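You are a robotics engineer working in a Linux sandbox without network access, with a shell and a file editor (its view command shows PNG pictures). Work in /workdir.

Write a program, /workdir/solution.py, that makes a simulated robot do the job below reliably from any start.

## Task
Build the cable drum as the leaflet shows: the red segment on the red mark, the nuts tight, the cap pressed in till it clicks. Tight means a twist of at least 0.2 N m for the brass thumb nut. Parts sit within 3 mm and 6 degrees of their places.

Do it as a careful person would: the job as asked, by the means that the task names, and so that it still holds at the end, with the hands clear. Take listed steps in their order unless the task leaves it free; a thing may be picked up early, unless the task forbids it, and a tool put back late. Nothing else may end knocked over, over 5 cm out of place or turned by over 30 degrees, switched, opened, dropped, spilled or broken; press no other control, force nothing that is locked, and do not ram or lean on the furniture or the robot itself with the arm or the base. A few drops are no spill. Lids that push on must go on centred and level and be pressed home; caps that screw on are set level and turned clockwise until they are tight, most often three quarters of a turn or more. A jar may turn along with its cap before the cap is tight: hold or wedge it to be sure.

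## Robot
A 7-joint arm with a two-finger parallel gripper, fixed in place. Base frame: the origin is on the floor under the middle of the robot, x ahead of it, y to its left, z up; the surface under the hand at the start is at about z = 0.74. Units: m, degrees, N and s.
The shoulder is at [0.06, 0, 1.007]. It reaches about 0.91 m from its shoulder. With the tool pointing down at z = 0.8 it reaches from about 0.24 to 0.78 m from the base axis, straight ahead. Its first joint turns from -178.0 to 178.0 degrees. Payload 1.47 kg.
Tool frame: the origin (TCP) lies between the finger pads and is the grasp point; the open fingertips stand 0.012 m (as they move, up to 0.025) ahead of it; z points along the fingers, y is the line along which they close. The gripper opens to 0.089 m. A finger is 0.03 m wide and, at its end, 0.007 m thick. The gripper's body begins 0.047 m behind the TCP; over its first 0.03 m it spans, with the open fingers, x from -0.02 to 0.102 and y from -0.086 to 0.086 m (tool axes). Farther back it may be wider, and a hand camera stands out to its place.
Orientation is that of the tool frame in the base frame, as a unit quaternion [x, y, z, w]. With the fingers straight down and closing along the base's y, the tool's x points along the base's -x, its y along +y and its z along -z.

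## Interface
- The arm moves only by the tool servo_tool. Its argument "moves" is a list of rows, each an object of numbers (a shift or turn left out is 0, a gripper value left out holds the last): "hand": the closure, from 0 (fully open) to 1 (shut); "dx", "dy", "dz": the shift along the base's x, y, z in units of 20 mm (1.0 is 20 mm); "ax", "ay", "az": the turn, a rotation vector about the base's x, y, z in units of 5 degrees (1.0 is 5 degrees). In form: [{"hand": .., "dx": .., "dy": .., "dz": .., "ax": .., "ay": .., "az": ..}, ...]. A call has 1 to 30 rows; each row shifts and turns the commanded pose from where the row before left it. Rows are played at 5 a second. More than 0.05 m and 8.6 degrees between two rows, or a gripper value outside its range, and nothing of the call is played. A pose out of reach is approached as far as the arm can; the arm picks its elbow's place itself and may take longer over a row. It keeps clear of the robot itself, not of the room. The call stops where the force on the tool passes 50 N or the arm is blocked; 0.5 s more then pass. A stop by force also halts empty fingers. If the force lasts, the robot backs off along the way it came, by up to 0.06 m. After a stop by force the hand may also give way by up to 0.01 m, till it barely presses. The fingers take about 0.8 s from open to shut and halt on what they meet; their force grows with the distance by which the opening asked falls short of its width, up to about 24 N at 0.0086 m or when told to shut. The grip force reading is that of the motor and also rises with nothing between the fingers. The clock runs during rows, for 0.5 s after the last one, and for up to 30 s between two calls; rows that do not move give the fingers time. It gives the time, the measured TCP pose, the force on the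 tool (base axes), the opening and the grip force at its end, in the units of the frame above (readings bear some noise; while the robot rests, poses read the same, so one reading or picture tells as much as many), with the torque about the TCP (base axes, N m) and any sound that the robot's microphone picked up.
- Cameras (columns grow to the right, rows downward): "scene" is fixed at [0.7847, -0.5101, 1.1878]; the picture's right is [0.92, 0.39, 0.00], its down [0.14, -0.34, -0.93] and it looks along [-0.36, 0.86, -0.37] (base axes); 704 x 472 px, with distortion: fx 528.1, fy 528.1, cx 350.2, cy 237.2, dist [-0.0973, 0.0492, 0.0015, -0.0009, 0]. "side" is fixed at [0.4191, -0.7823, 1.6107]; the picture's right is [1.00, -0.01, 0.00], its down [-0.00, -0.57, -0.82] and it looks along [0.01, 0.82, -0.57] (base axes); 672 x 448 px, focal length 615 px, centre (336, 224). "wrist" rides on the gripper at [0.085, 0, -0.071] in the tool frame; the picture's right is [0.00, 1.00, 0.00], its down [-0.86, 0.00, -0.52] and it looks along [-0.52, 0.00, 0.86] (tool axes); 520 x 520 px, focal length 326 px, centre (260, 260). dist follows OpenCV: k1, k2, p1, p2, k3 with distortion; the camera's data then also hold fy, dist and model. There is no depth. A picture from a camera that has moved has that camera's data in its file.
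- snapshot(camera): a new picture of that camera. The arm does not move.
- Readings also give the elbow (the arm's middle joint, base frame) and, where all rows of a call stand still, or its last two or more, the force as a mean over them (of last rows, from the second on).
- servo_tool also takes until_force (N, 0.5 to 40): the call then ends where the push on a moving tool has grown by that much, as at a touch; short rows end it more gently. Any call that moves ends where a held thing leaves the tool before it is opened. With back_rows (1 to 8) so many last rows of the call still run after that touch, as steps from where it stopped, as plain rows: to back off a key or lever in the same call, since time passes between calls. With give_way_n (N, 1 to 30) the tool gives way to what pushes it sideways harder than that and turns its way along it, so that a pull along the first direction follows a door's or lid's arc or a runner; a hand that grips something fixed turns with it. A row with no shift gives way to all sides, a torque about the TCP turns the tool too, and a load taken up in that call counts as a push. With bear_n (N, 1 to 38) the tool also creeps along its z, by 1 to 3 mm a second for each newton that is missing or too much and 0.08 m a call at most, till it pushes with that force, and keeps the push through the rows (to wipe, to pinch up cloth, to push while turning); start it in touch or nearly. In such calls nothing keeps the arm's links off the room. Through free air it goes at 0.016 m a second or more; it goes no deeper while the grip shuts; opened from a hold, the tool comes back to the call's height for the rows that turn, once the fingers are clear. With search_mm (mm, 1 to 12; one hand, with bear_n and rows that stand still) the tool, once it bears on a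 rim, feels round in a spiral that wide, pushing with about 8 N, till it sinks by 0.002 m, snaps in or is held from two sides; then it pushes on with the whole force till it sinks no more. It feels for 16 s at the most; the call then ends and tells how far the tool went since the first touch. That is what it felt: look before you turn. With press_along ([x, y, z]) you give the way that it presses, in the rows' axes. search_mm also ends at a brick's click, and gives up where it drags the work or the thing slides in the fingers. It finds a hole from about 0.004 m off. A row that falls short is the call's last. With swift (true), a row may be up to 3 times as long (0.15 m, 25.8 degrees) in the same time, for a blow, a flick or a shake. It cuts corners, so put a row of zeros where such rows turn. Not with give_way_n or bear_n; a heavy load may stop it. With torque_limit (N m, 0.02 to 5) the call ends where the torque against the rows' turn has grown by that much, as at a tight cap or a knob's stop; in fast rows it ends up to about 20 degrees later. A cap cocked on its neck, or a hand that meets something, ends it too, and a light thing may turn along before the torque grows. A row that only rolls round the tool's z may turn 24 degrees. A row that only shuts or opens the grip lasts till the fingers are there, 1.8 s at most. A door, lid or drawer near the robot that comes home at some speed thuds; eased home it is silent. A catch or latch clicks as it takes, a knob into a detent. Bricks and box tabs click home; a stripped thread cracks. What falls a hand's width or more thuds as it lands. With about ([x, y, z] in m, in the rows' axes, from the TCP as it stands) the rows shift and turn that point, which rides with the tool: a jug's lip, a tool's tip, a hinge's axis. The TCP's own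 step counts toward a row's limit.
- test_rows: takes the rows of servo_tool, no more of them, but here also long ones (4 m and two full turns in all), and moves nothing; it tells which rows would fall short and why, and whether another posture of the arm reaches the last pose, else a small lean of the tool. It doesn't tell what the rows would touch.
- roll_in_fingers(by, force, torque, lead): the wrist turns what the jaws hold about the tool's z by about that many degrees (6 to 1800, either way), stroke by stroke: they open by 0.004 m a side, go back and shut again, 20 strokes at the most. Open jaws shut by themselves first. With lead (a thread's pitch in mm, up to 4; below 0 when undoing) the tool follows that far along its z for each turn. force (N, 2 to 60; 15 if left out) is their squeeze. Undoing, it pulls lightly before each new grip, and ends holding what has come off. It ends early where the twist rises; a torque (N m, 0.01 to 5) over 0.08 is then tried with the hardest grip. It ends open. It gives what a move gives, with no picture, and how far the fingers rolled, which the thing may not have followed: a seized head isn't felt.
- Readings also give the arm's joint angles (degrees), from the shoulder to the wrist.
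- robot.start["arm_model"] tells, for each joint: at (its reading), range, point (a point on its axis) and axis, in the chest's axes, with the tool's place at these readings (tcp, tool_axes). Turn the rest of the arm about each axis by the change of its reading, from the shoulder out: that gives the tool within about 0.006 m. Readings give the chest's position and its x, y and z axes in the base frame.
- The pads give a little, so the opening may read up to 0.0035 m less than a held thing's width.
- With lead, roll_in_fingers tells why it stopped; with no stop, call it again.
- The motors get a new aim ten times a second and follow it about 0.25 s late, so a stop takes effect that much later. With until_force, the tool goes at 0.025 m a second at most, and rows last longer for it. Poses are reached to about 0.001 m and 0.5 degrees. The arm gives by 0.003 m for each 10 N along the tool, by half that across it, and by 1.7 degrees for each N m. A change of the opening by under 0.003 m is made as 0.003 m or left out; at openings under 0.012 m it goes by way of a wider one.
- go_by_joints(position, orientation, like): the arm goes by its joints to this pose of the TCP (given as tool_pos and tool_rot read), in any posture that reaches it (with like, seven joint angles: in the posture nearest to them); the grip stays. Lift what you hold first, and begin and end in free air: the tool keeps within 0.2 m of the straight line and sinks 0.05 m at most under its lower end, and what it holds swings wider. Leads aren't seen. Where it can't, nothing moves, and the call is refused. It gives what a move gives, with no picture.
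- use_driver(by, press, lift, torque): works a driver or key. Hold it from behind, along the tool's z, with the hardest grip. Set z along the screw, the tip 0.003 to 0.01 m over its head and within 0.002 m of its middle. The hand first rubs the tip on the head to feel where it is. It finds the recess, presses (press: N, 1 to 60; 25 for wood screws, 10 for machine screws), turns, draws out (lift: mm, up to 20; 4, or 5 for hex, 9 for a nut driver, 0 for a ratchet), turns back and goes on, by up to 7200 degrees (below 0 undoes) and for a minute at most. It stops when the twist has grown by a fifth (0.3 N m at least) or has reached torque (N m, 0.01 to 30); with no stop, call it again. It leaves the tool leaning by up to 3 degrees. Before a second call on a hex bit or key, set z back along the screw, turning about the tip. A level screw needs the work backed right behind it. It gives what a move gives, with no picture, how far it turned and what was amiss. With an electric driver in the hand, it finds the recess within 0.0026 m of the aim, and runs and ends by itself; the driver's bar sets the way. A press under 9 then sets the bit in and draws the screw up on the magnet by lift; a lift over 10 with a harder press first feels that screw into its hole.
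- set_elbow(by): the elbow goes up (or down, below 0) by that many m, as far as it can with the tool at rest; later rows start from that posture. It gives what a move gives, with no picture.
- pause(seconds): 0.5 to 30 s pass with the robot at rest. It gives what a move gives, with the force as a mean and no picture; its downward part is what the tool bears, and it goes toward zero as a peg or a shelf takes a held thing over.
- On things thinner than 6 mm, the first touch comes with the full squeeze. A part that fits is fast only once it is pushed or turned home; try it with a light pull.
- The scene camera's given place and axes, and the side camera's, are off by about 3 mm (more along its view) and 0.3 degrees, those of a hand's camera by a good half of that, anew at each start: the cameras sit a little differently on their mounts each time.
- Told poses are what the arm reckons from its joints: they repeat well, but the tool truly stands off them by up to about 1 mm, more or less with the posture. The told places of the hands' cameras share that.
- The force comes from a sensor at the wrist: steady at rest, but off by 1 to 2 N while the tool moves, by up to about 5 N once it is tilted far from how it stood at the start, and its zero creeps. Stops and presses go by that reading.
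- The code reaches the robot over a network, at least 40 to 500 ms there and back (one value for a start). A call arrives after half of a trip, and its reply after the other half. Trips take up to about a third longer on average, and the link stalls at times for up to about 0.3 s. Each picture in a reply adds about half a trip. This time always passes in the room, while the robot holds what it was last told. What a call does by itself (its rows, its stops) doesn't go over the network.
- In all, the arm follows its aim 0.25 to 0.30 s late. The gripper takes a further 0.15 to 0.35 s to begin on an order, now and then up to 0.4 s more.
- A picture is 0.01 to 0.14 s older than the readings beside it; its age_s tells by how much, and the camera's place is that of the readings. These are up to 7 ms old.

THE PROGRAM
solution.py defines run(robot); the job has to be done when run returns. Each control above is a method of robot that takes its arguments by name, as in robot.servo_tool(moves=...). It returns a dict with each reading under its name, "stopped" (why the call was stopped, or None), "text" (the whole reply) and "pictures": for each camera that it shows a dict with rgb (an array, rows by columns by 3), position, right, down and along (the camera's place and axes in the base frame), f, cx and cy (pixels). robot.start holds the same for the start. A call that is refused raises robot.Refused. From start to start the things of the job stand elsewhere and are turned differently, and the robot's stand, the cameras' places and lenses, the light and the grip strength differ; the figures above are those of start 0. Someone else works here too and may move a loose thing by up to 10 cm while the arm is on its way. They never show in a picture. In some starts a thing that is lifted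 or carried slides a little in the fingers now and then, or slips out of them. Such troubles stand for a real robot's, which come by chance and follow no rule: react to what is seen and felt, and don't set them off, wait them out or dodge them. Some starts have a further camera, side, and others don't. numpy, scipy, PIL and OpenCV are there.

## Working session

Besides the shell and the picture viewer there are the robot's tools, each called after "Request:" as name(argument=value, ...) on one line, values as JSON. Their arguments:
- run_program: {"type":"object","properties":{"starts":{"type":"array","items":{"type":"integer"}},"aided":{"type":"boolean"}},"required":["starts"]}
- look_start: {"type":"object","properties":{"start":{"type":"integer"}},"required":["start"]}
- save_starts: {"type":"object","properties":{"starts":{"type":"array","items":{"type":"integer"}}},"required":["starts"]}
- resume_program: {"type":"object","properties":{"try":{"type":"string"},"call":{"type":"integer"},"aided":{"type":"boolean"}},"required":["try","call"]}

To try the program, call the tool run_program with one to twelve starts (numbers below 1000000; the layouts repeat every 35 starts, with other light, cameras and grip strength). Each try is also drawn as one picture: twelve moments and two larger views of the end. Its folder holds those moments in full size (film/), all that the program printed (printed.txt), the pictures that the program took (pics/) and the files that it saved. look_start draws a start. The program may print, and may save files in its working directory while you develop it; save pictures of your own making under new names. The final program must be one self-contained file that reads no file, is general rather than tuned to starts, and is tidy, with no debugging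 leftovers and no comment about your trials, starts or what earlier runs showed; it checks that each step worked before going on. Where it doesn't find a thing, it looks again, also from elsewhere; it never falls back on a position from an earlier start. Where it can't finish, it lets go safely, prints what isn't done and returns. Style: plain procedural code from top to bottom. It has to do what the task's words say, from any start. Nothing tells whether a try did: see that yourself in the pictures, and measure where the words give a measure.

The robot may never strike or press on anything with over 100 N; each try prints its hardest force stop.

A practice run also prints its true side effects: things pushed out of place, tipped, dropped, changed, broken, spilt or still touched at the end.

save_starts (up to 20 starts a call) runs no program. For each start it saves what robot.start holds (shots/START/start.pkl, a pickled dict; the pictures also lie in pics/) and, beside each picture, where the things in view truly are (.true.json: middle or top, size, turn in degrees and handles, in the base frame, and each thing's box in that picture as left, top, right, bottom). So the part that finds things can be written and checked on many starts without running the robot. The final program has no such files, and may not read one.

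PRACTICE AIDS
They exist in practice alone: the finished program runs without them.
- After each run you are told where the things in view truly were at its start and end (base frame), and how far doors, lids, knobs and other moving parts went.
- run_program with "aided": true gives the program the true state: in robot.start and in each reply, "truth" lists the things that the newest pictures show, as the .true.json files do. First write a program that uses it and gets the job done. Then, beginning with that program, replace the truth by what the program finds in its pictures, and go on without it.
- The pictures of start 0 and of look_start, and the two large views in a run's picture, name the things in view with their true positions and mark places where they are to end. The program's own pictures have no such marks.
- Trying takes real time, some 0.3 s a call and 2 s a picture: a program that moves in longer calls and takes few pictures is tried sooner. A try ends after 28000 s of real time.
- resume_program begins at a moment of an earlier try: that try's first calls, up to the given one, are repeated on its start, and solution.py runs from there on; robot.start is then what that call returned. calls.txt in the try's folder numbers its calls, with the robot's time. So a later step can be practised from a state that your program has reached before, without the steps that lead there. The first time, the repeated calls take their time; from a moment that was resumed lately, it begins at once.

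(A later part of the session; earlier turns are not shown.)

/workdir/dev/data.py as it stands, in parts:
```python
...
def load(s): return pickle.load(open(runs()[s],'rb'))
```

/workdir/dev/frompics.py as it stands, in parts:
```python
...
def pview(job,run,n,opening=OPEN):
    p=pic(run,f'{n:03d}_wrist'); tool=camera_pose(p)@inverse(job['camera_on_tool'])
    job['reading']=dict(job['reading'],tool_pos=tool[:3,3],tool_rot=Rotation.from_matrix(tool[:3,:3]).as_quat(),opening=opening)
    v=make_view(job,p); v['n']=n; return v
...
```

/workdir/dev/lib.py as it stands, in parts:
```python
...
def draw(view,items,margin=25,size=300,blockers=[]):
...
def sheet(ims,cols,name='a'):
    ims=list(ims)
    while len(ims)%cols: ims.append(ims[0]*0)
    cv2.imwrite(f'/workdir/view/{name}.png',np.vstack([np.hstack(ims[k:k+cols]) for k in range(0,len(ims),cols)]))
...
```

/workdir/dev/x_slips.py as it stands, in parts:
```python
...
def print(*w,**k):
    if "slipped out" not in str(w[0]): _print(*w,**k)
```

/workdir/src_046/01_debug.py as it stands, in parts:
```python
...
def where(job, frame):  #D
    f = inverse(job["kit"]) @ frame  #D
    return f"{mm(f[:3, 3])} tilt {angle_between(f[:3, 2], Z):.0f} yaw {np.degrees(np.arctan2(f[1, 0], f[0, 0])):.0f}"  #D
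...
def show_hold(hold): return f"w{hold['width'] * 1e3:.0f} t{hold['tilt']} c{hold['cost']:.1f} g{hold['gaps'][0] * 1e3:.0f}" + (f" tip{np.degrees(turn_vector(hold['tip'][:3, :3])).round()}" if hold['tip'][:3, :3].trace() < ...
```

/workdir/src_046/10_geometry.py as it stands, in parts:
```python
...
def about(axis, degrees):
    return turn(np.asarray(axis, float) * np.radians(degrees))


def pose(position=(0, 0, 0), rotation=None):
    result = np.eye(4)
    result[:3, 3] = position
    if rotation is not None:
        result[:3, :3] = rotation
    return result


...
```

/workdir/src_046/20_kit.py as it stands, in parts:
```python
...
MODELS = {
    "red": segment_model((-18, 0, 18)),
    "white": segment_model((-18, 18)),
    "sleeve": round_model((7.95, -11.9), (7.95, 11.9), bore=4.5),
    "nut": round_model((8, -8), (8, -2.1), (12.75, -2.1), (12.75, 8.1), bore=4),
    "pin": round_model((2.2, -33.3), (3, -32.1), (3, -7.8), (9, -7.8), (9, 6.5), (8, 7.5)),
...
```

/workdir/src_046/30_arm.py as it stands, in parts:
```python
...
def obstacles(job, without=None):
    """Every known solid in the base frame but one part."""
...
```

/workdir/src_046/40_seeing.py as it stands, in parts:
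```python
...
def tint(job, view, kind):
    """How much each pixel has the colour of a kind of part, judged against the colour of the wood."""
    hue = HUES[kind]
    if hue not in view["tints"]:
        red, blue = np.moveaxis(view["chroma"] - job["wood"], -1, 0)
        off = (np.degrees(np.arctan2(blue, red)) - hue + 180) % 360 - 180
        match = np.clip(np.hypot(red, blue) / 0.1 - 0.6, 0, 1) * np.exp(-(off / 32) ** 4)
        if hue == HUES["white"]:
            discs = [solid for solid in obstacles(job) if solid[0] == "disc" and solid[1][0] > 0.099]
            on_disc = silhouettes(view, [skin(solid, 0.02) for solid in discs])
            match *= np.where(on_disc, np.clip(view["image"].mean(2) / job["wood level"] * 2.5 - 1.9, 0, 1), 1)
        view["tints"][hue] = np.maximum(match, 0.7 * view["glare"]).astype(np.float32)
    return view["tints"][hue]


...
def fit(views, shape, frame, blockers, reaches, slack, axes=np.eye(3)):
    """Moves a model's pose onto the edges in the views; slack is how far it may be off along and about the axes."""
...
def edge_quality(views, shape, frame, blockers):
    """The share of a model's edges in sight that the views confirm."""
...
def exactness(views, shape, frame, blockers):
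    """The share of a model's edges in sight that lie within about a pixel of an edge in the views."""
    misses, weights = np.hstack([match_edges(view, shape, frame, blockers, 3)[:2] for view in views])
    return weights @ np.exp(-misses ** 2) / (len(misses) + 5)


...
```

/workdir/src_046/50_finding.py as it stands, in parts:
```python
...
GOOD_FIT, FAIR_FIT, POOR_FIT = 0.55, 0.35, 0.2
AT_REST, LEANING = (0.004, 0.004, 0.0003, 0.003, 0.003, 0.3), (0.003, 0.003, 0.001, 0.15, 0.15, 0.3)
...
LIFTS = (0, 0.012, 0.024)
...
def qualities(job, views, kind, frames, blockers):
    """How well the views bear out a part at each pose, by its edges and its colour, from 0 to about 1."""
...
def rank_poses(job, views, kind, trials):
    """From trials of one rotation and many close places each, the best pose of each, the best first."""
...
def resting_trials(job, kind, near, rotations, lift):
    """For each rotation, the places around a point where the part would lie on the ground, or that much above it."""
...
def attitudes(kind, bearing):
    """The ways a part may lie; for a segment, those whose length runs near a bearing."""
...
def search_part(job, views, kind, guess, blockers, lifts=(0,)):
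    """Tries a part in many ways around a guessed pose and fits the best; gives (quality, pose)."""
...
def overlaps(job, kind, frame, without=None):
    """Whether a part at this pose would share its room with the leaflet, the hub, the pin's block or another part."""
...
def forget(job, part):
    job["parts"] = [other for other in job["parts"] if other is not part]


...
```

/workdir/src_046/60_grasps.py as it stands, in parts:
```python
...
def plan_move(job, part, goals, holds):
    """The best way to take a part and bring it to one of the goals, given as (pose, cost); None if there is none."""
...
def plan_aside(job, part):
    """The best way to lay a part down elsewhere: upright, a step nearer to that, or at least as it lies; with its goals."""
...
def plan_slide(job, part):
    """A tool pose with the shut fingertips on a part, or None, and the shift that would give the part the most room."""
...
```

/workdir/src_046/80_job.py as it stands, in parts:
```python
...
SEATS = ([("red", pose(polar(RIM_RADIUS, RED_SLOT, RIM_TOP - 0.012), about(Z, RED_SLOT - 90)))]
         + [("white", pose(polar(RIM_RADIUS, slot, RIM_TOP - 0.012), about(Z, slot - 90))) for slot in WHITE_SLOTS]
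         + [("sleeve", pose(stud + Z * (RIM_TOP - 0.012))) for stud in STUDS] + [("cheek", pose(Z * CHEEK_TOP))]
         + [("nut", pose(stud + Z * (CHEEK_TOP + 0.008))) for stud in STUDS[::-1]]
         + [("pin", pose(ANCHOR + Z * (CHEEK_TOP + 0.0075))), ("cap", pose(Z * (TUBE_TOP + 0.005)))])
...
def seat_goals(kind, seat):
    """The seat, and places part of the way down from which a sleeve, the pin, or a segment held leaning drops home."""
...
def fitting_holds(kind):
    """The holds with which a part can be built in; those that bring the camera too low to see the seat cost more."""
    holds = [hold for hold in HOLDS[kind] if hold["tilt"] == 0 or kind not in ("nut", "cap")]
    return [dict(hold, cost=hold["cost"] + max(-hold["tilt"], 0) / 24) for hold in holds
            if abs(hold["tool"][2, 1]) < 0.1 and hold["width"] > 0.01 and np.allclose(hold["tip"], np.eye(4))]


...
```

View /workdir/view/a.png

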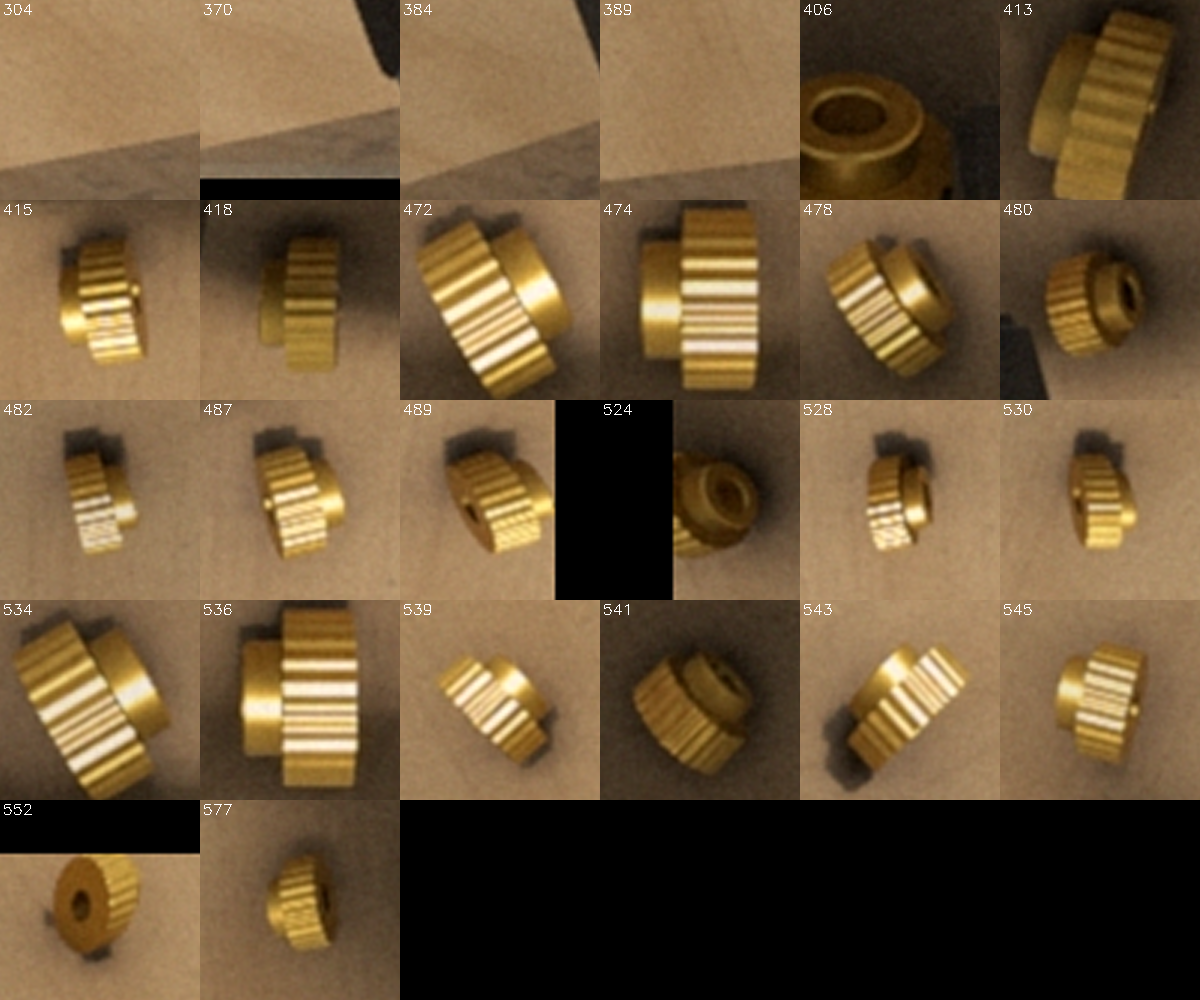

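```bash
cd /workdir && cat src/60_grasps.py; sed -n 45,135p src/20_kit.py
```

```text
# ---------------------------------------------------------------- planning grasps

SEGMENT_SKIN = skin(MODELS["white"]["solids"][0], 0.003)


def symmetries(kind):
    """The turns that leave a part as it is."""
    spins = [about(Z, angle) for angle in range(0, 360, 15)] if kind in ROUND else [np.eye(3)]
    flips = [np.eye(3), about(Y, 180)] if kind in (*SEGMENTS, "sleeve") else [np.eye(3)]
    return np.array([pose(rotation=spin @ flip) for flip in flips for spin in spins])


def squared_up(kind, frame):
    """The same pose of a round part, spun so that its x axis is level."""
    axis = frame[:3, 2]
    if kind not in ROUND or abs(axis[2]) > 0.999:
        return frame
    level = unit(np.cross(Z, axis))
    return pose(frame[:3, 3], np.c_[level, np.cross(axis, level), axis])


def make_hold(frame, width, tilt, aside, depth, cost):
    """Fingers that close along a frame's y on its origin, which lies aside of their middle and behind their tips."""
    tool = frame @ pose(rotation=tool_rotation(0, tilt)) @ pose((-aside, 0, depth - fingertip(width)))
    return {"tool": tool, "width": width, "tilt": tilt, "cost": cost, "tip": np.eye(4), "gaps": (0.016, 0.008)}


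def skewed(hold, frame, axis, degrees):
    """The hold for fingers that come askew and wide open, so that closing them turns a segment about an axis of a frame."""
    rise = frame[:3, 2] * 0.012 * norm(np.cross(axis, Z)) * abs(np.sin(np.radians(degrees)))
    tip = shifted(frame @ pose(rotation=about(axis, degrees)) @ inverse(frame), rise)
    x, y, z = apply(inverse(tip @ hold["tool"]), SEGMENT_SKIN).T
    gap = round(2 * abs(y[(abs(x) < 0.016) & (z < 0.026)]).max(initial=0.012) - hold["width"], 3)
    cost = hold["cost"] + 3 + abs(degrees) / 5
    if rise.any():
        # The higher finger has to reach well down its side of the segment, or it would slide over the top.
        across = apply(inverse(frame), SEGMENT_SKIN)[:, 1]
        bite = fingertip(hold["width"]) - max(z[(abs(x) < 0.01) & (side * across > 0.009)].min(initial=1) for side in (-1, 1))
        cost += max(0.009 - bite, 0) * 600 if bite > 0.0045 else np.inf
    return dict(hold, tip=tip, gaps=(gap + 0.012, gap + 0.007), cost=cost)


def round_holds(width, low, high, tilts):
    """Holds across a cylinder, rated by how much of its length the pads touch."""
    holds, heights = [], np.arange(low, high, 0.0005)
    for tilt in tilts:
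        asides = (0,) if tilt % 180 == 0 else (-0.01, -0.005, 0, 0.005, 0.01)
        for aside, depth in itertools.product(asides, np.arange(-0.008, 0.0081, 0.002)):
            hold = make_hold(pose((0, 0, (low + high) / 2)), width, tilt, aside, depth, 0)
            x, _, z = apply(inverse(hold["tool"]), heights[:, None] * Z).T
            touch = ((abs(x) < 0.015) & (z < fingertip(width))).sum() * 0.0005
            if touch >= 0.0055:
                untouched = max(min(0.016, high - low) - touch, 0)
                holds.append(dict(hold, cost=untouched * 120 + abs(aside) * 30 + abs(depth - 0.004) * 20))
    return holds


def end_holds(length, middle):
    """Holds of a round part by its two end faces."""
    frame = pose((0, 0, middle), np.c_[Y, Z, X])
    return [make_hold(frame, length, 0, aside, depth, 1.5 - depth * 100 + abs(aside) * 60)
            for aside in (0, -0.005, 0.005, -0.01, 0.01) for depth in (-0.002, 0.002, 0.005)]


def corner_holds(kind):
    """Holds of a squat part any way round its middle, for one that lies in a nook."""
    body = MODELS[kind]["edges"][:, :3]
    frames = [pose((body.min(0) + body.max(0)) / 2, about(X, slant)) for slant in range(-80, 81, 20)]
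    ways = itertools.product(frames, range(0, 360, 15), (0, -0.012, 0.012), (0.005, 0.001))
    return [make_hold(frame, round(np.ptp(body @ frame[:3, 1]), 3), tilt, aside, depth, 4 + abs(aside) * 100 - depth * 300)
            for frame, tilt, aside, depth in ways if kind in ("sleeve", "nut", "cap")]


def shank_holds():
    """Holds of the pin by the end of its shank, with its head clear of the fingers."""
    head = spheres_on(MODELS["pin"]["solids"][-2:], 0.003, 0)[:, :3]
    return [dict(hold, cost=hold["cost"] + 2) for hold in round_holds(0.006, -0.0335, -0.0215, range(-170, 180, 20))
            if min(distance(solid, head).min() for solid in placed(finger_solids(0.006), hold["tool"])) > 0.002]


def segment_holds():
    """Holds across the rim of a segment, and across its flat faces for one that lies on its side."""
    holds, skews = [], (-32, -25, -18, -10, 10, 18, 25, 32)
    for angle, side, tilt in itertools.product((0, -7, 7, -14, 14), (0, 180), (0, -7, 7, -15, 15, -25, 25, 38)):
        frame = pose((0, -RIM_RADIUS, 0), about(Z, angle)) @ pose((0, RIM_RADIUS - 0.0008, 0), about(Z, side))
        upper_half = (-0.0023 - 0.015 * abs(np.sin(np.radians(tilt)))) / np.cos(np.radians(tilt))
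        for depth in (0.005, 0, -0.004, upper_half):
            cost = abs(angle) / 16 + abs(tilt) / 30 + (0.005 - depth) * 100 + 2 * (depth < -0.005)
            hold = make_hold(frame, 0.0236, tilt, 0, depth, cost)
            holds.append(hold)
            if angle == 0 and depth >= 0:
                holds += [skewed(hold, frame, X, skew) for skew in skews]
            if abs(angle) != 7 and abs(tilt) > 20 and depth in (0, upper_half):
                holds += [skewed(hold, frame, Z, skew) for skew in skews]
    for angle, over, tilt, depth in itertools.product((0, -18, 18), (-90, 90), (0, -15, 15, -30, 30, 45), (0.005, 0.001, -0.003)):
        frame = pose(polar(RIM_RADIUS - 0.001, 90 + angle) - Y * RIM_RADIUS, about(X, over))
        hold = make_hold(frame, 0.024, tilt, 0, depth, 1 + abs(angle) / 12 + abs(tilt) / 40 + (0.005 - depth) * 80)
        holds += [hold] + [skewed(hold, frame, axis, skew) for skew in skews for axis in ((X,) if angle else (X, Z))]
    return [hold for hold in holds if np.isfinite(hold["cost"])]


def cheek_holds():
    """Holds of the cheek by its boss."""
    holds = []
    for spin, tilt in itertools.product(range(0, 360, 15), (0, -8, 8, -15, 15)):
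        depth = 0.0055 - 0.015 * abs(np.sin(np.radians(tilt)))
        holds.append(make_hold(pose((0, 0, 0.0075), about(Z, spin)), 0.0456, tilt, 0, depth, abs(tilt) / 12))
    return holds


HOLDS = {
    "red": segment_holds(),
    "white": segment_holds(),
    "sleeve": round_holds(0.016, -0.012, 0.012, range(-90, 91, 10)) + end_holds(0.024, 0),
    "nut": round_holds(0.0254, -0.002, 0.008, range(-180, 180, 10)) + end_holds(0.016, 0),
    "pin": round_holds(0.018, -0.0075, 0.0075, range(-180, 180, 10)) + shank_holds() + end_holds(0.041, -0.013),
    "cap": round_holds(0.032, -0.005, 0.005, range(-180, 180, 10)) + end_holds(0.02, -0.005),
    "cheek": cheek_holds(),
}
RELEASE_GAP = 0.007


def hand_corners(opening):
    """A few outermost points of the hand, for a first quick test of room."""
    corners = np.vstack([skin(solid, 1) for solid in finger_solids(opening)[:4] + finger_solids(opening)[-2:] + HAND_BODY])
    return np.c_[corners, np.full(len(corners), 0.0005)]


def rough_costs(job, tools, width, solids):
    """A first cost of many tool poses: the arm's strain and the lean of the hand, infinite where it cannot be."""
    cost = np.where(tools[:, 2, 2] < -0.3, 1 + tools[:, 2, 2] + 2 * tools[:, 2, 1] ** 2 + shunning(job, tools), np.inf)
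    usable = np.flatnonzero(np.isfinite(cost))
    for first in range(0, len(usable), 2000):
        batch = usable[first:first + 2000]
        batch = batch[clearance(tools[batch], hand_corners(width + RELEASE_GAP), np.zeros((len(batch), 0, 3)), solids) >= 0]
        free = cost[batch]
        cost[usable[first:first + 2000]] = np.inf
        if len(batch):
            cost[batch] = free + strain(*solve_arm(job, tools[batch])[:2])
    return cost


def approach_pose(tool):
    """The pose drawn back along the fingers."""
    return tool @ pose((0, 0, -0.04))


def hand_cost(job, tool, width, gap, solids):
    """The cost of coming to a pose with open fingers, closing them there, and going up with a load, or the reverse."""
    way = [tool, tool @ pose((0, 0, -0.015)), approach_pose(tool)]
    opened = rate_poses(job, way, hand_spheres(width + gap), solids).max()
    if np.isinf(opened):
        return opened
    way_up = [tool, shifted(tool, Z * 0.015), shifted(tool, Z * 0.035)]
    return max(opened, rate_poses(job, way_up, hand_spheres(width), solids).max())


def best_of(job, tools, costs, width, gaps, solids, count=6):
    """Of tool poses with rough costs, the cheapest that passes the full test, as (cost, index, gap)."""
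    best = (np.inf, None, None)
    for index in np.argsort(costs)[:count]:
        for rank, gap in enumerate(gaps):
            cost = costs[index] + 0.5 * rank
            if cost < best[0]:
                cost += hand_cost(job, tools[index], width, gap, solids)
            if cost < best[0]:
                best = (cost, index, gap)
    return best


def plan_move(job, part, goals, holds):
    """The best way to take a part and bring it to one of the goals, given as (pose, cost); None if there is none."""
    kind, solids = part["kind"], obstacles(job, part)
    sources, (targets, target_costs) = squared_up(kind, part["pose"]) @ symmetries(kind), map(np.array, zip(*goals))
    options, plans = [], []
    for width in {hold["width"] for hold in holds}:
        group = [hold for hold in holds if hold["width"] == width]
        tools = np.array([sources @ hold["tip"] @ hold["tool"] for hold in group])
        options += zip(group, tools, rough_costs(job, tools.reshape(-1, 4, 4), width, solids).reshape(len(group), -1))
    for hold, tools, costs in sorted(options, key=lambda option: option[0]["cost"] + option[2].min()):
        if hold["cost"] + costs.min() >= min([plan["cost"] - 0.3 for plan in plans], default=np.inf):
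            break
        place_costs = target_costs + rough_costs(job, targets @ hold["tool"], hold["width"], solids)
        if hold["cost"] + costs.min() + place_costs.min() >= min([plan["cost"] - 0.3 for plan in plans], default=np.inf):
            continue
        pick_cost, source, gap = best_of(job, tools, costs, hold["width"], hold["gaps"], solids)
        if np.isfinite(pick_cost):
            place_cost, target, _ = best_of(job, targets @ hold["tool"], place_costs, hold["width"], (RELEASE_GAP,), solids)
            if np.isfinite(place_cost):
                plans.append({"cost": hold["cost"] + pick_cost + place_cost, "hold": hold, "gap": gap,
                              "source": sources[source], "target": targets[target]})
    return min(plans, key=lambda plan: plan["cost"], default=None)


def plan_placing(job, goals):
    """The best of the goals for the part as it sits in the hand, as the part's pose; None if there is none."""
    solids, width = obstacles(job), round(job["reading"]["opening"], 3)
    targets, costs = map(np.array, zip(*goals))
    tools = targets @ inverse(job["grip"])
    costs = costs + rough_costs(job, tools, width, solids)
    costs += [angle_between(tool[:3, 0], tool_pose(job)[:3, 0]) / 400 for tool in tools]
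    cost, index, _ = best_of(job, tools, costs, width, (RELEASE_GAP,), solids, 60)
    return targets[index] if np.isfinite(cost) else None


def free_spots(job, part, room):
    """A few places on the board or the table with room around them, within easy reach and away from the edge."""
    cells = CELLS[::4, ::4].reshape(-1, 3)
    points = apply(job["kit"], cells)
    board, table = (flat_distance("box", solid[1], *(cells - solid[3][:3, 3])[:, :2].T) for solid in (BOARD, TABLE))
    points[:, 2] = job["kit"][2, 3] + np.where(board < 0, 0, TABLE_TOP)
    standing = [solid for solid in obstacles(job, part) if solid[1] not in (BOARD[1], TABLE[1])]
    space = np.min([distance(solid, points + Z * 0.012) for solid in standing], 0)
    reach = norm((points - job["arm"]["shoulder"])[:, :2], axis=1)
    cost = abs(reach - 0.48) * 6 + np.maximum(room + 0.04 - space, 0) * 30 + norm(points - part["pose"][:3, 3], axis=1)
    cost += np.maximum(TABLE_FRONT + 0.13 - cells[:, 1], 0) * 15
    cost[(space < room) | (abs(board) < room * 0.7) | (table > -room - 0.015)] = np.inf
    spots = []
    while len(spots) < 4 and np.isfinite(cost.min()):
        spots.append((points[cost.argmin()], cost.min() * 0.3))
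        cost[norm(points - spots[-1][0], axis=1) < 0.07] = np.inf
    return spots


# For each kind, the tilts at which it may be let go, as (tilt it settles at, tilts), the most useful attitude first.
RESTS = {"red": [(0, (0,)), (0, (30, 40))], "white": [(0, (0,)), (0, (30, 40))], "cheek": [(0, (0,))],
         "sleeve": [(0, (0, 15)), (90, (90, 70))], "nut": [(0, (0, 12, 24)), (90, (90, 102, 55))],
         "cap": [(0, (0, 12, 24)), (90, (80, 100))], "pin": [(90, (90, 75, 105, 60, 120))]}


def resting_goals(job, part, settled, tilts):
    """Goals that set a part down at free spots, or let it go just over them; a lying part points away from the robot."""
    kind, goals = part["kind"], []
    if kind == "cheek":
        return [(job["kit"] @ CHEEK_REST @ pose(rotation=about(Z, yaw)), 0) for yaw in range(0, 360, 30)]
    for spot, cost in free_spots(job, part, 0.055 if kind in SEGMENTS else 0.035):
        inward = (job["arm"]["shoulder"] - spot) * [1, 1, 0]
        for yaw, tilt in itertools.product(range(0, 360, 20), {side * tilt for tilt in tilts for side in (-1, 1)}):
            rotation = about(Z, yaw) @ about(X if kind in SEGMENTS else Y, tilt)
            awkward = abs(abs(tilt) - settled) / 20 + (angle_between(rotation[:, 2] * [1, 1, 0], inward) / 90 if settled else 0)
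            lowest = (MODELS[kind]["edges"][:, :3] @ rotation[2]).min()
            goals += [(pose(spot + Z * (gap - lowest), rotation), cost + awkward + gap * 250) for gap in (0, 0.003, 0.007)]
    return goals


def plan_aside(job, part):
    """The best way to lay a part down elsewhere: upright, a step nearer to that, or at least as it lies; with its goals."""
    kind, best = part["kind"], (np.inf, None, None)
    for rank, rest in enumerate(RESTS[kind]):
        goals = resting_goals(job, part, *rest)
        plan = plan_move(job, part, goals, HOLDS[kind]) if best[0] > 4 * rank + 1 else None
        if plan: log(" aside plan", (round(float(plan["cost"]), 2), show_hold(plan["hold"]), where(job, plan["target"])))  #D
        if plan and plan["cost"] + 4 * rank < best[0]:
            best = (plan["cost"] + 4 * rank, plan, goals)
    if best[1]:
        return best[1:]
    goals = resting_goals(job, part, 0, (angle_between(part["pose"][:3, 2], Z),))
    log(" as it lies")  #D
    return plan_move(job, part, goals, HOLDS[kind] + corner_holds(kind)), goals


def plan_slide(job, part):
    """A tool pose with the shut fingertips on a part, or None, and the shift that would give the part the most room."""
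    solids, body = obstacles(job, part), apply(part["pose"], MODELS[part["kind"]]["edges"][:, :3])
    standing = [solid for solid in solids if solid[3][2, 3] + solid[2] > body[:, 2].min() + 0.004]
    shifts = np.array([polar(0.03, bearing) for bearing in range(0, 360, 15)])
    room = sum(np.min([distance(solid, body + share * shifts[:, None]) for solid in standing], (0, 2)) for share in (0.3, 1))
    behind_edge = apply(inverse(job["kit"]), part["pose"][:3, 3] + shifts)[:, 1] - TABLE_FRONT
    shift = shifts[(room + 3 * np.minimum(behind_edge, 0.06)).argmax()]
    top = np.r_[part["pose"][:2, 3], body[:, 2].max()]
    ways = list(itertools.product(LOOKING, (0, 0.2), (0, -0.013, 0.013)))
    tools = np.array([pose(top + share * shift, rotation) @ pose((aside, 0, -fingertip(0))) for rotation, share, aside in ways])
    costs = sum(rough_costs(job, ends, 0, solids) for ends in (tools, pose(shift) @ tools))
    costs += [5 * share + 80 * abs(aside) for _, share, aside in ways]
    index = best_of(job, tools, costs + 10 * (1 + tools[:, 2, 2]), 0, (0.002,), solids, 40)[1]
    return None if index is None else tools[index], shift
    centre = np.array([0, -RIM_RADIUS, 0])
    radii, half_angle, faces = (0.072, 0.094), 29.4, (-0.012, 0.012)
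    ends = (90 - half_angle, 90 + half_angle)
    edges = [rim(radius, z, centre, ends, 0.003) for radius in radii for z in faces]
    for end in ends:
        corners = [centre + polar(radii[r], end, faces[z]) for r, z in ((0, 0), (0, 1), (1, 1), (1, 0), (0, 0))]
        edges.append(line(*corners, step=0.003))
    edges += [rim(0.0033, z, centre + polar(RIM_RADIUS, 90 + hole), step=0.001) for hole in holes for z in faces]
    cuts = np.array([[centre + polar(radius, angle, z) for radius in radii for z in faces] for angle in np.linspace(*ends, 6)])
    return model([arc(*radii, half_angle, 0.012, centre)], edges, pieces=np.concatenate([cuts[:-1], cuts[1:]], 1))


def round_model(*profile, bore=0.0):
    """A turned part from its profile of (radius, height) in mm, bottom first, with a bore through it."""
    profile = np.array(profile) * MM
    edges = [rim(*point, step=0.0015) for point in profile]
    edges += [rim(bore * MM, z, step=0.0006) for z in profile[[0, -1], 1] if bore]
    steps = [(lower[0], upper[0], lower[1], upper[1]) for lower, upper in zip(profile, profile[1:]) if upper[1] > lower[1]]
    walls = [wall(radius, low, high, step=0.0015) for radius, other, low, high in steps if radius == other]
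    pieces = [np.vstack([rim(radius, low, step=0.003), rim(other, high, step=0.003)])[:, :3]
              for radius, other, low, high in steps if radius > 0.005]
    return model([disc(min(radius, other), low, high) for radius, other, low, high in steps], edges, walls, pieces)


MODELS = {
    "red": segment_model((-18, 0, 18)),
    "white": segment_model((-18, 18)),
    "sleeve": round_model((7.95, -11.9), (7.95, 11.9), bore=4.5),
    "nut": round_model((8, -8), (8, -2.1), (12.75, -2.1), (12.75, 8.1), bore=4),
    "pin": round_model((2.2, -33.3), (3, -32.1), (3, -7.8), (9, -7.8), (9, 6.5), (8, 7.5)),
    "cap": round_model((11.7, -15), (13.2, -13), (13.2, -5), (16, -5), (16, 3.5), (14.5, 5)),
    "cheek": model(
        [disc(0.1, -0.005, 0), disc(0.0228, 0, 0.015)],
        [rim(0.0997, 0, step=0.004), rim(0.0228, 0.015), rim(0.0167, 0.015)]
        + [rim(radius, 0, ANCHOR) for radius in (0.0037, 0.00935, 0.01295)] + [rim(0.0048, 0, at) for at in STUDS],
        [wall(0.0228, 0, 0.015)]),
}
SEGMENTS, ROUND = ("red", "white"), ("sleeve", "nut", "pin", "cap")
NAMES = {"red": "red rim segment", "white": "white rim segment", "sleeve": "spacer sleeve", "cheek": "top drum cheek",
         "nut": "brass thumb nut", "pin": "anchor pin", "cap": "shaft cap"}
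COUNTS = {"red": 1, "white": 5, "sleeve": 3, "cheek": 1, "nut": 3, "pin": 1, "cap": 1}
HUES = {"red": 20, "white": 122, "sleeve": 122, "nut": -88, "pin": -108, "cap": -30, "cheek": 122}


# ---------------------------------------------------------------- the hand

OPEN = 0.0887


def fingertip(opening):
    """How far the fingertips stand ahead of the TCP."""
    return np.sqrt(0.055 ** 2 - (opening / 2 - 0.009) ** 2) - 0.0299


def finger_solids(opening):
    """Pad plate, rib, knuckle and link of both fingers in the tool frame."""
    tip = fingertip(opening)
    pieces = ((0.015, 0, 0.007, 0, 0.039), (0.006, 0.004, 0.014, 0.0095, 0.04),
              (0.014, 0.003, 0.019, 0.038, 0.07), (0.01, 0.015, 0.034, 0.048, 0.072), (0.01, 0.03, 0.05, 0.06, 0.085))
    return [box((-x, x), (side * (opening / 2 + inner), side * (opening / 2 + outer)), (tip - back, tip - front))
            for x, inner, outer, front, back in pieces for side in (-1, 1)]


HAND_BODY = [box((-0.024, 0.026), (-0.052, 0.052), (-0.08, -0.047)), box((-0.04, 0.04), (-0.052, 0.052), (-0.15, -0.08)),
             box((-0.066, -0.04), (-0.025, 0.025), (-0.135, -0.078)), box((0.07, 0.106), (-0.016, 0.016), (-0.1, -0.058))]


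def skin(solid, step):
    """Points spread over the surface of a solid."""
    shape, size, height, frame = solid
    if shape == "box":
        axes = [np.linspace(-half, half, int(2 * half / step) + 2) for half in (*size, height)]
        grid = np.stack(np.meshgrid(*axes), -1).reshape(-1, 3)
        return apply(frame, grid[np.isclose(abs(grid), (*size, height)).any(1)])
    radii, span = (size[:2], 90 + np.degrees(size[2]) * np.array([-1, 1])) if shape == "arc" else (size, (0, 360))
    levels = np.linspace(-height, height, int(2 * height / step) + 2)
    return apply(frame, np.vstack([rim(radius, z, span=span, step=step)[:, :3] for radius in radii for z in levels]))


def spheres_on(solids, step, room):
    """Points over solids, each with the room it wants around it."""
    points = np.vstack([np.zeros((0, 3))] + [skin(solid, step) for solid in solids])
    return np.c_[points, np.full(len(points), room)]


@functools.lru_cache(64)
def hand_spheres(opening):
    """The hand in the tool frame, as points with the room that they want."""
    fingers = finger_solids(opening)
    return np.vstack([spheres_on(fingers[:4], 0.005, 0.0008), spheres_on(fingers[4:], 0.009, 0.002),
                      spheres_on(HAND_BODY, 0.018, 0.005)])
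```

```bash
cd /workdir && cat > /tmp/f2.py <<'E'
exec(open('/workdir/dev/frompics.py').read())
LOG['file']=sys.stdout
run='046_start520791'
job=pickle.load(open('/tmp/job520791.pkl','rb'))
nut=np.array([0.318,0.403,0.766])
ims=[]
for pair in ((472,474),(534,536)):
    V=[pview(job,run,n) for n in pair]
    t=time.process_time()
    s,f=search_part(job,V,'nut',pose(nut),obstacles(job),LIFTS)
    print(pair,s,where(job,f),time.process_time()-t,overlaps(job,'nut',f))
    ims+=[draw(v,[(MODELS['nut'],f)]) for v in V]
    part=dict(kind='nut',pose=f,built=False,tries=1,sure=s>GOOD_FIT); job['parts'].append(part)
    seat=job['kit']@SEATS[12][1]
    t=time.process_time()
    plan=plan_move(job,part,seat_goals('nut',seat),fitting_holds('nut')); print('plan',plan and (plan['cost'],show_hold(plan['hold'])),time.process_time()-t)
    plan,goals=plan_aside(job,part); print('aside',plan and (plan['cost'],show_hold(plan['hold'])),time.process_time()-t)
    print('slide',plan_slide(job,part),time.process_time()-t)
    forget(job,part)
sheet(ims,4)
E
python3 /tmp/f2.py
```

```text
(472, 474) 0.24242249578237535 [-296.0 -21.8 24.5] tilt 91 yaw 15 3.8014230810000003 False
plan None 0.001127040000000079
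0  aside plan (3.08, 'w25 t-70 c0.2 g16', '[-312.0 -23.0 10.6] tilt 24 yaw -155')
aside (np.float64(3.0811647731968828), 'w25 t-70 c0.2 g16') 3.1286306809999997
slide (array([[ 0.866, -0.5  , -0.   ,  0.317],
       [-0.5  , -0.866, -0.   ,  0.404],
       [ 0.   ,  0.   , -1.   ,  0.814],
       [ 0.   ,  0.   ,  0.   ,  1.   ]]), array([-0.029, -0.008,  0.   ])) 3.206704941000001
(534, 536) 0.2335705727338791 [-295.5 -21.9 24.7] tilt 90 yaw 16 3.6130798189999993 False
plan None 0.0011579410000006618
0  aside plan (2.92, 'w25 t-70 c0.2 g16', '[-312.0 -23.0 10.6] tilt 24 yaw -155')
aside (np.float64(2.918925337062783), 'w25 t-70 c0.2 g16') 3.1379056290000005
slide (array([[ 1.   ,  0.   ,  0.   ,  0.317],
       [ 0.   , -1.   , -0.   ,  0.403],
       [ 0.   ,  0.   , -1.   ,  0.815],
       [ 0.   ,  0.   ,  0.   ,  1.   ]]), array([-0.029, -0.008,  0.   ])) 3.215271659000001
```

View /workdir/view/a.png

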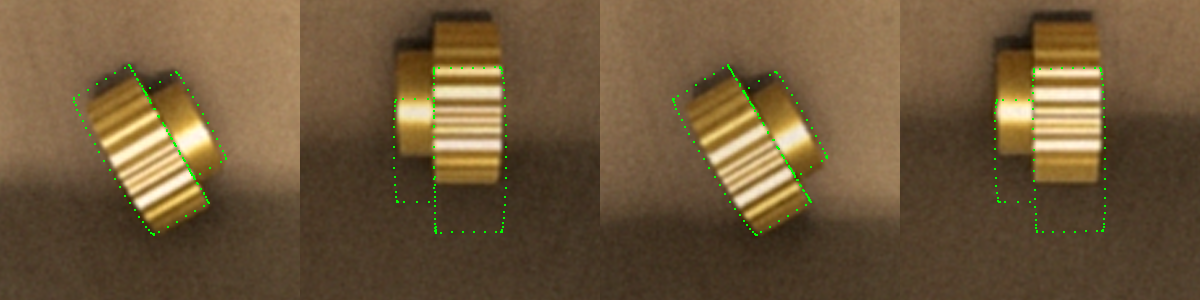

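```bash
cd /workdir && cat > /tmp/f3.py <<'E'
exec(open('/workdir/dev/frompics.py').read())
LOG['file']=sys.stdout
run='046_start520791'
job=pickle.load(open('/tmp/job520791.pkl','rb'))
nut=np.array([0.318,0.403,0.766])
ims=[]; kind='nut'; shape=MODELS[kind]; bl=obstacles(job)
for pair in ((472,474),):
    V=[pview(job,run,n) for n in pair]
    true=job['kit']@pose((-0.296,-0.0218,0.01275),about(Z,15)@about(X,90))
    true=fit(V,shape,true,bl,(5,3,2,2),AT_REST)
    print('true',where(job,true),qualities(job,V,kind,[true],bl),exactness(V,shape,true,bl),edge_quality(V,shape,true,bl))
    ims+=[draw(v,[(shape,true)]) for v in V]
    for lift in LIFTS:
        ranked=rank_poses(job,V,kind,resting_trials(job,kind,nut,attitudes(kind,0),lift))
        print(lift)
        for f in ranked[:6]: print('   ',where(job,f),qualities(job,V,kind,[f],bl))
        s,f=search_part(job,V,kind,pose(nut),bl,(lift,)); print(' best',s,where(job,f),exactness(V,shape,f,bl))
        ims+=[draw(v,[(shape,f)]) for v in V]
    for v in V:
        v2=dict(v,image=np.dstack([tint(job,v,kind)*255]*3)); ims.append(draw(v2,[(shape,true)]))
        v2=dict(v,image=np.dstack([v['grain']*127+128,v['grain'][...,0]*0+128])); ims.append(draw(v2,[(shape,true)]))
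sheet(ims,4)
print(job['wood'],job['wood level'])
E
python3 /tmp/f3.py
```

```text
true [-294.8 -21.4 12.8] tilt 90 yaw 15 [0.34] 0.7158082007355879 0.47450588572461727
0
    [-294.8 -23.5 10.6] tilt 25 yaw 90 [0.303]
    [-296.7 -25.3 11.3] tilt 52 yaw 105 [0.293]
    [-291.9 -22.5 10.6] tilt 25 yaw -45 [0.288]
    [-286.3 -22.5 11.3] tilt 52 yaw -75 [0.284]
    [-294.8 -23.5 10.6] tilt 25 yaw 45 [0.296]
    [-297.6 -24.4 11.3] tilt 52 yaw 85 [0.286]
 best 0.26471777379512784 [-294.5 -25.1 10.7] tilt 23 yaw 53 0.3597942351633248
0.012
    [-293.8 -22.5 20.1] tilt 180 yaw 45 [0.297]
    [-292.9 -25.4 23.3] tilt 52 yaw -95 [0.252]
    [-291.9 -24.4 24.7] tilt 70 yaw -81 [0.239]
    [-291.9 -22.5 22.6] tilt 25 yaw -45 [0.247]
    [-296.7 -25.3 26.7] tilt 110 yaw 99 [0.247]
    [-292.9 -23.5 23.3] tilt 52 yaw -55 [0.246]
 best 0.24242249578237535 [-296.0 -21.8 24.5] tilt 91 yaw 15 0.4628067331493051
0.024
    [-280.6 -20.7 36.7] tilt 90 yaw 105 [0.219]
    [-296.7 -23.5 38.7] tilt 110 yaw 99 [0.214]
    [-284.4 -20.7 32.1] tilt 180 yaw 45 [0.206]
    [-293.8 -24.4 36.7] tilt 70 yaw -81 [0.205]
    [-291.0 -23.5 35.3] tilt 52 yaw -75 [0.184]
    [-281.6 -19.7 36.7] tilt 90 yaw 90 [0.206]
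 best 0.15750675469636916 [-280.9 -20.4 36.6] tilt 85 yaw 105 0.33951360025297084
[np.float32(0.2087431), np.float32(-0.31068254)] 116.666664
```

View /workdir/view/a.png

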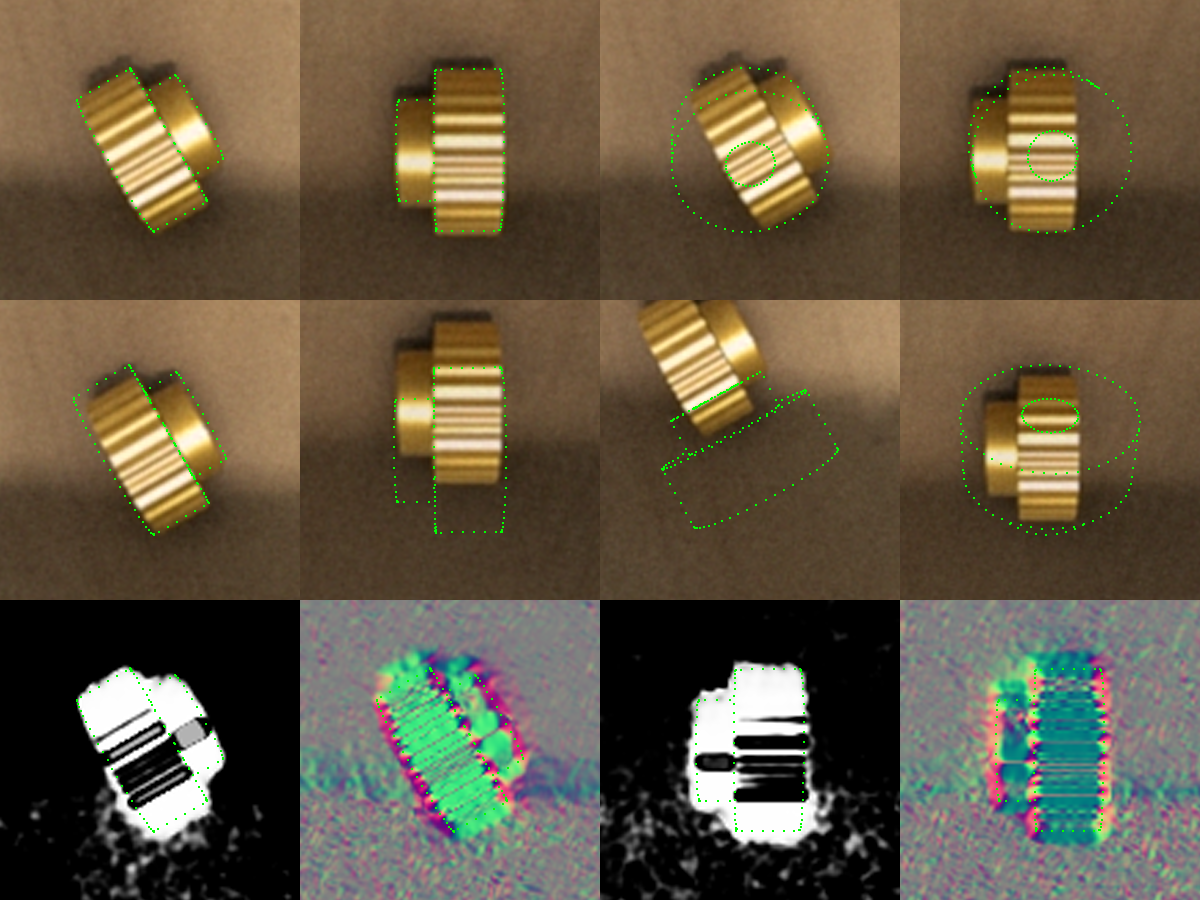

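```bash
cd /workdir && nproc && ls runs/*/views.pkl | wc -l && python3 - <<'E'
import glob,re,collections,numpy as np
S=collections.defaultdict(list)
for f in sorted(glob.glob('runs/0[34]*/log.txt')):
    for l in open(f):
        m=re.match(r'\d+\s+inspect (\w+) \[([\d, ]+)\] ([\d.-]+) .* tilt (\d+) yaw',l)
        if m: S[m[1],'edge' if 60<int(m[4])<120 else 'flat', 'TRUTH' in l].append(float(m[3]))
for k,v in sorted(S.items()): print(k,len(v),np.sort(v)[:10],np.median(v))
E
cat dev/resume.py dev/b_one.py; sed -n 44,54p src/50_finding.py
python3 - <<'E'
import cv2,numpy as np
im=cv2.imread('/workdir/runs/046_start520791/pics/474_wrist.png')[...,::-1]
print(cv2.GaussianBlur(im,(0,0),1)[186:250:2,266].tolist())
E
```

```text
2
94
('cap', 'edge', False) 7 [0.52 0.55 0.56 0.57 0.58 0.61 0.66] 0.57
('cap', 'flat', False) 56 [0.37 0.47 0.56 0.57 0.58 0.6  0.61 0.61 0.63 0.63] 0.685
('cap', 'flat', True) 1 [0.66] 0.66
('cheek', 'flat', False) 13 [0.79 0.81 0.86 0.86 0.86 0.87 0.87 0.87 0.87 0.87] 0.87
('cheek', 'flat', True) 36 [0.86 0.86 0.87 0.87 0.87 0.87 0.87 0.88 0.88 0.88] 0.89
('nut', 'edge', False) 26 [0.44 0.45 0.46 0.46 0.49 0.49 0.49 0.5  0.51 0.52] 0.545
('nut', 'edge', True) 7 [0.12 0.12 0.2  0.21 0.24 0.25 0.57] 0.21
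('nut', 'flat', False) 125 [0.51 0.53 0.53 0.55 0.55 0.57 0.58 0.58 0.59 0.59] 0.66
('nut', 'flat', True) 6 [0.16 0.2  0.34 0.37 0.57 0.58] 0.355
('pin', 'edge', False) 15 [0.47 0.48 0.5  0.51 0.51 0.51 0.52 0.52 0.53 0.53] 0.52
('pin', 'edge', True) 15 [0.12 0.12 0.16 0.17 0.21 0.21 0.21 0.22 0.34 0.36] 0.22
('pin', 'flat', False) 33 [0.54 0.57 0.64 0.65 0.66 0.67 0.68 0.69 0.69 0.7 ] 0.72
('pin', 'flat', True) 14 [0.18 0.2  0.2  0.2  0.21 0.21 0.23 0.23 0.24 0.25] 0.23
('red', 'edge', False) 1 [0.7] 0.7
('red', 'flat', False) 46 [0.65 0.66 0.67 0.68 0.68 0.68 0.68 0.69 0.69 0.69] 0.71
('red', 'flat', True) 5 [0.66 0.68 0.71 0.71 0.72] 0.71
('sleeve', 'edge', False) 64 [0.23 0.24 0.31 0.38 0.38 0.38 0.4  0.4  0.41 0.43] 0.535
('sleeve', 'edge', True) 23 [0.1  0.1  0.11 0.11 0.12 0.13 0.13 0.2  0.23 0.23] 0.24
('sleeve', 'flat', False) 96 [0.44 0.45 0.47 0.47 0.48 0.51 0.52 0.52 0.52 0.53] 0.62
('sleeve', 'flat', True) 2 [0.05 0.13] 0.09
('white', 'edge', False) 20 [0.53 0.54 0.56 0.56 0.57 0.58 0.59 0.59 0.62 0.62] 0.625
('white', 'edge', True) 40 [0.14 0.18 0.19 0.19 0.19 0.2  0.2  0.21 0.23 0.24] 0.32
('white', 'flat', False) 215 [0.52 0.56 0.59 0.59 0.59 0.6  0.61 0.61 0.62 0.62] 0.76
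('white', 'flat', True) 47 [0.08 0.12 0.13 0.32 0.35 0.36 0.36 0.38 0.6  0.61] 0.74
#!/usr/bin/env python3
# resume.py RUN n [body.py]: builds solution.py that goes on from saved view n of RUN (prints the call to resume from); body.py defines body(job)
exec(open('/workdir/dev/lib.py').read())
import base64,zlib
run,n=sys.argv[1],int(sys.argv[2]); state=saved(run)[n-1][1]
calls=[l.split()[0] for l in open(f'/workdir/runs/{run}/calls.txt') if 'snapshot' in l]
calls=calls[-len(saved(run)):]
blob=base64.b64encode(zlib.compress(pickle.dumps(state))).decode()
body=open(sys.argv[3]).read() if len(sys.argv)>3 else 'def body(job):\n    empty_hand(job)\n    build(job)\n'
open('/workdir/dev/x_resume.py','w').write(f'''
{body}
def run(robot):
    import base64,zlib
    LOG["file"]=open("log.txt","w")
    job=pickle.loads(zlib.decompress(base64.b64decode("{blob}"))); job["robot"]=robot
    body(job)
''')
os.system('/workdir/dev/build.sh dev/x_resume.py'); print('resume',run,'call',calls[n-1])
def body(job):
    empty_hand(job)
    kind,place=SEATS[sum(p["built"] for p in job["parts"])]
    print(kind,do_step(job,kind,place))
        pieces = [(part, piece) for part in job["parts"] if part["kind"] in SEGMENTS for piece in MODELS["white"]["pieces"]]
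        pale += [apply(part["pose"], piece) for part, piece in pieces if not part["built"]]
        maps[cv2.dilate(silhouettes(view, pale), np.ones((3, 3), np.uint8)) > 0] = 0
        rim_tops = [apply(part["pose"], piece[piece[:, 2] > 0]) for part, piece in pieces if part["kind"] == "white"]
        maps[silhouettes(view, rim_tops) > 0, 2] = 0
    return maps


def window(image, corner, size):
    """A part of an image, filled up with zeros beyond its borders."""
    return cv2.warpAffine(image, np.c_[np.eye(2), -corner], (int(size[1]), int(size[0])), flags=cv2.INTER_NEAREST)
[[65, 43, 19], [102, 66, 25], [115, 75, 24], [121, 79, 26], [116, 77, 24], [127, 90, 33], [144, 107, 46], [120, 83, 25], [136, 100, 39], [210, 181, 114], [197, 165, 100], [138, 102, 40], [174, 149, 92], [233, 217, 175], [219, 198, 158], [161, 128, 76], [180, 146, 99], [202, 166, 115], [204, 168, 115], [204, 171, 117], [210, 182, 124], [187, 158, 108], [191, 164, 127], [232, 211, 188], [195, 164, 120], [162, 121, 51], [193, 150, 67], [165, 124, 51], [146, 109, 44], [140, 106, 46], [105, 79, 38], [64, 47, 25]]
```

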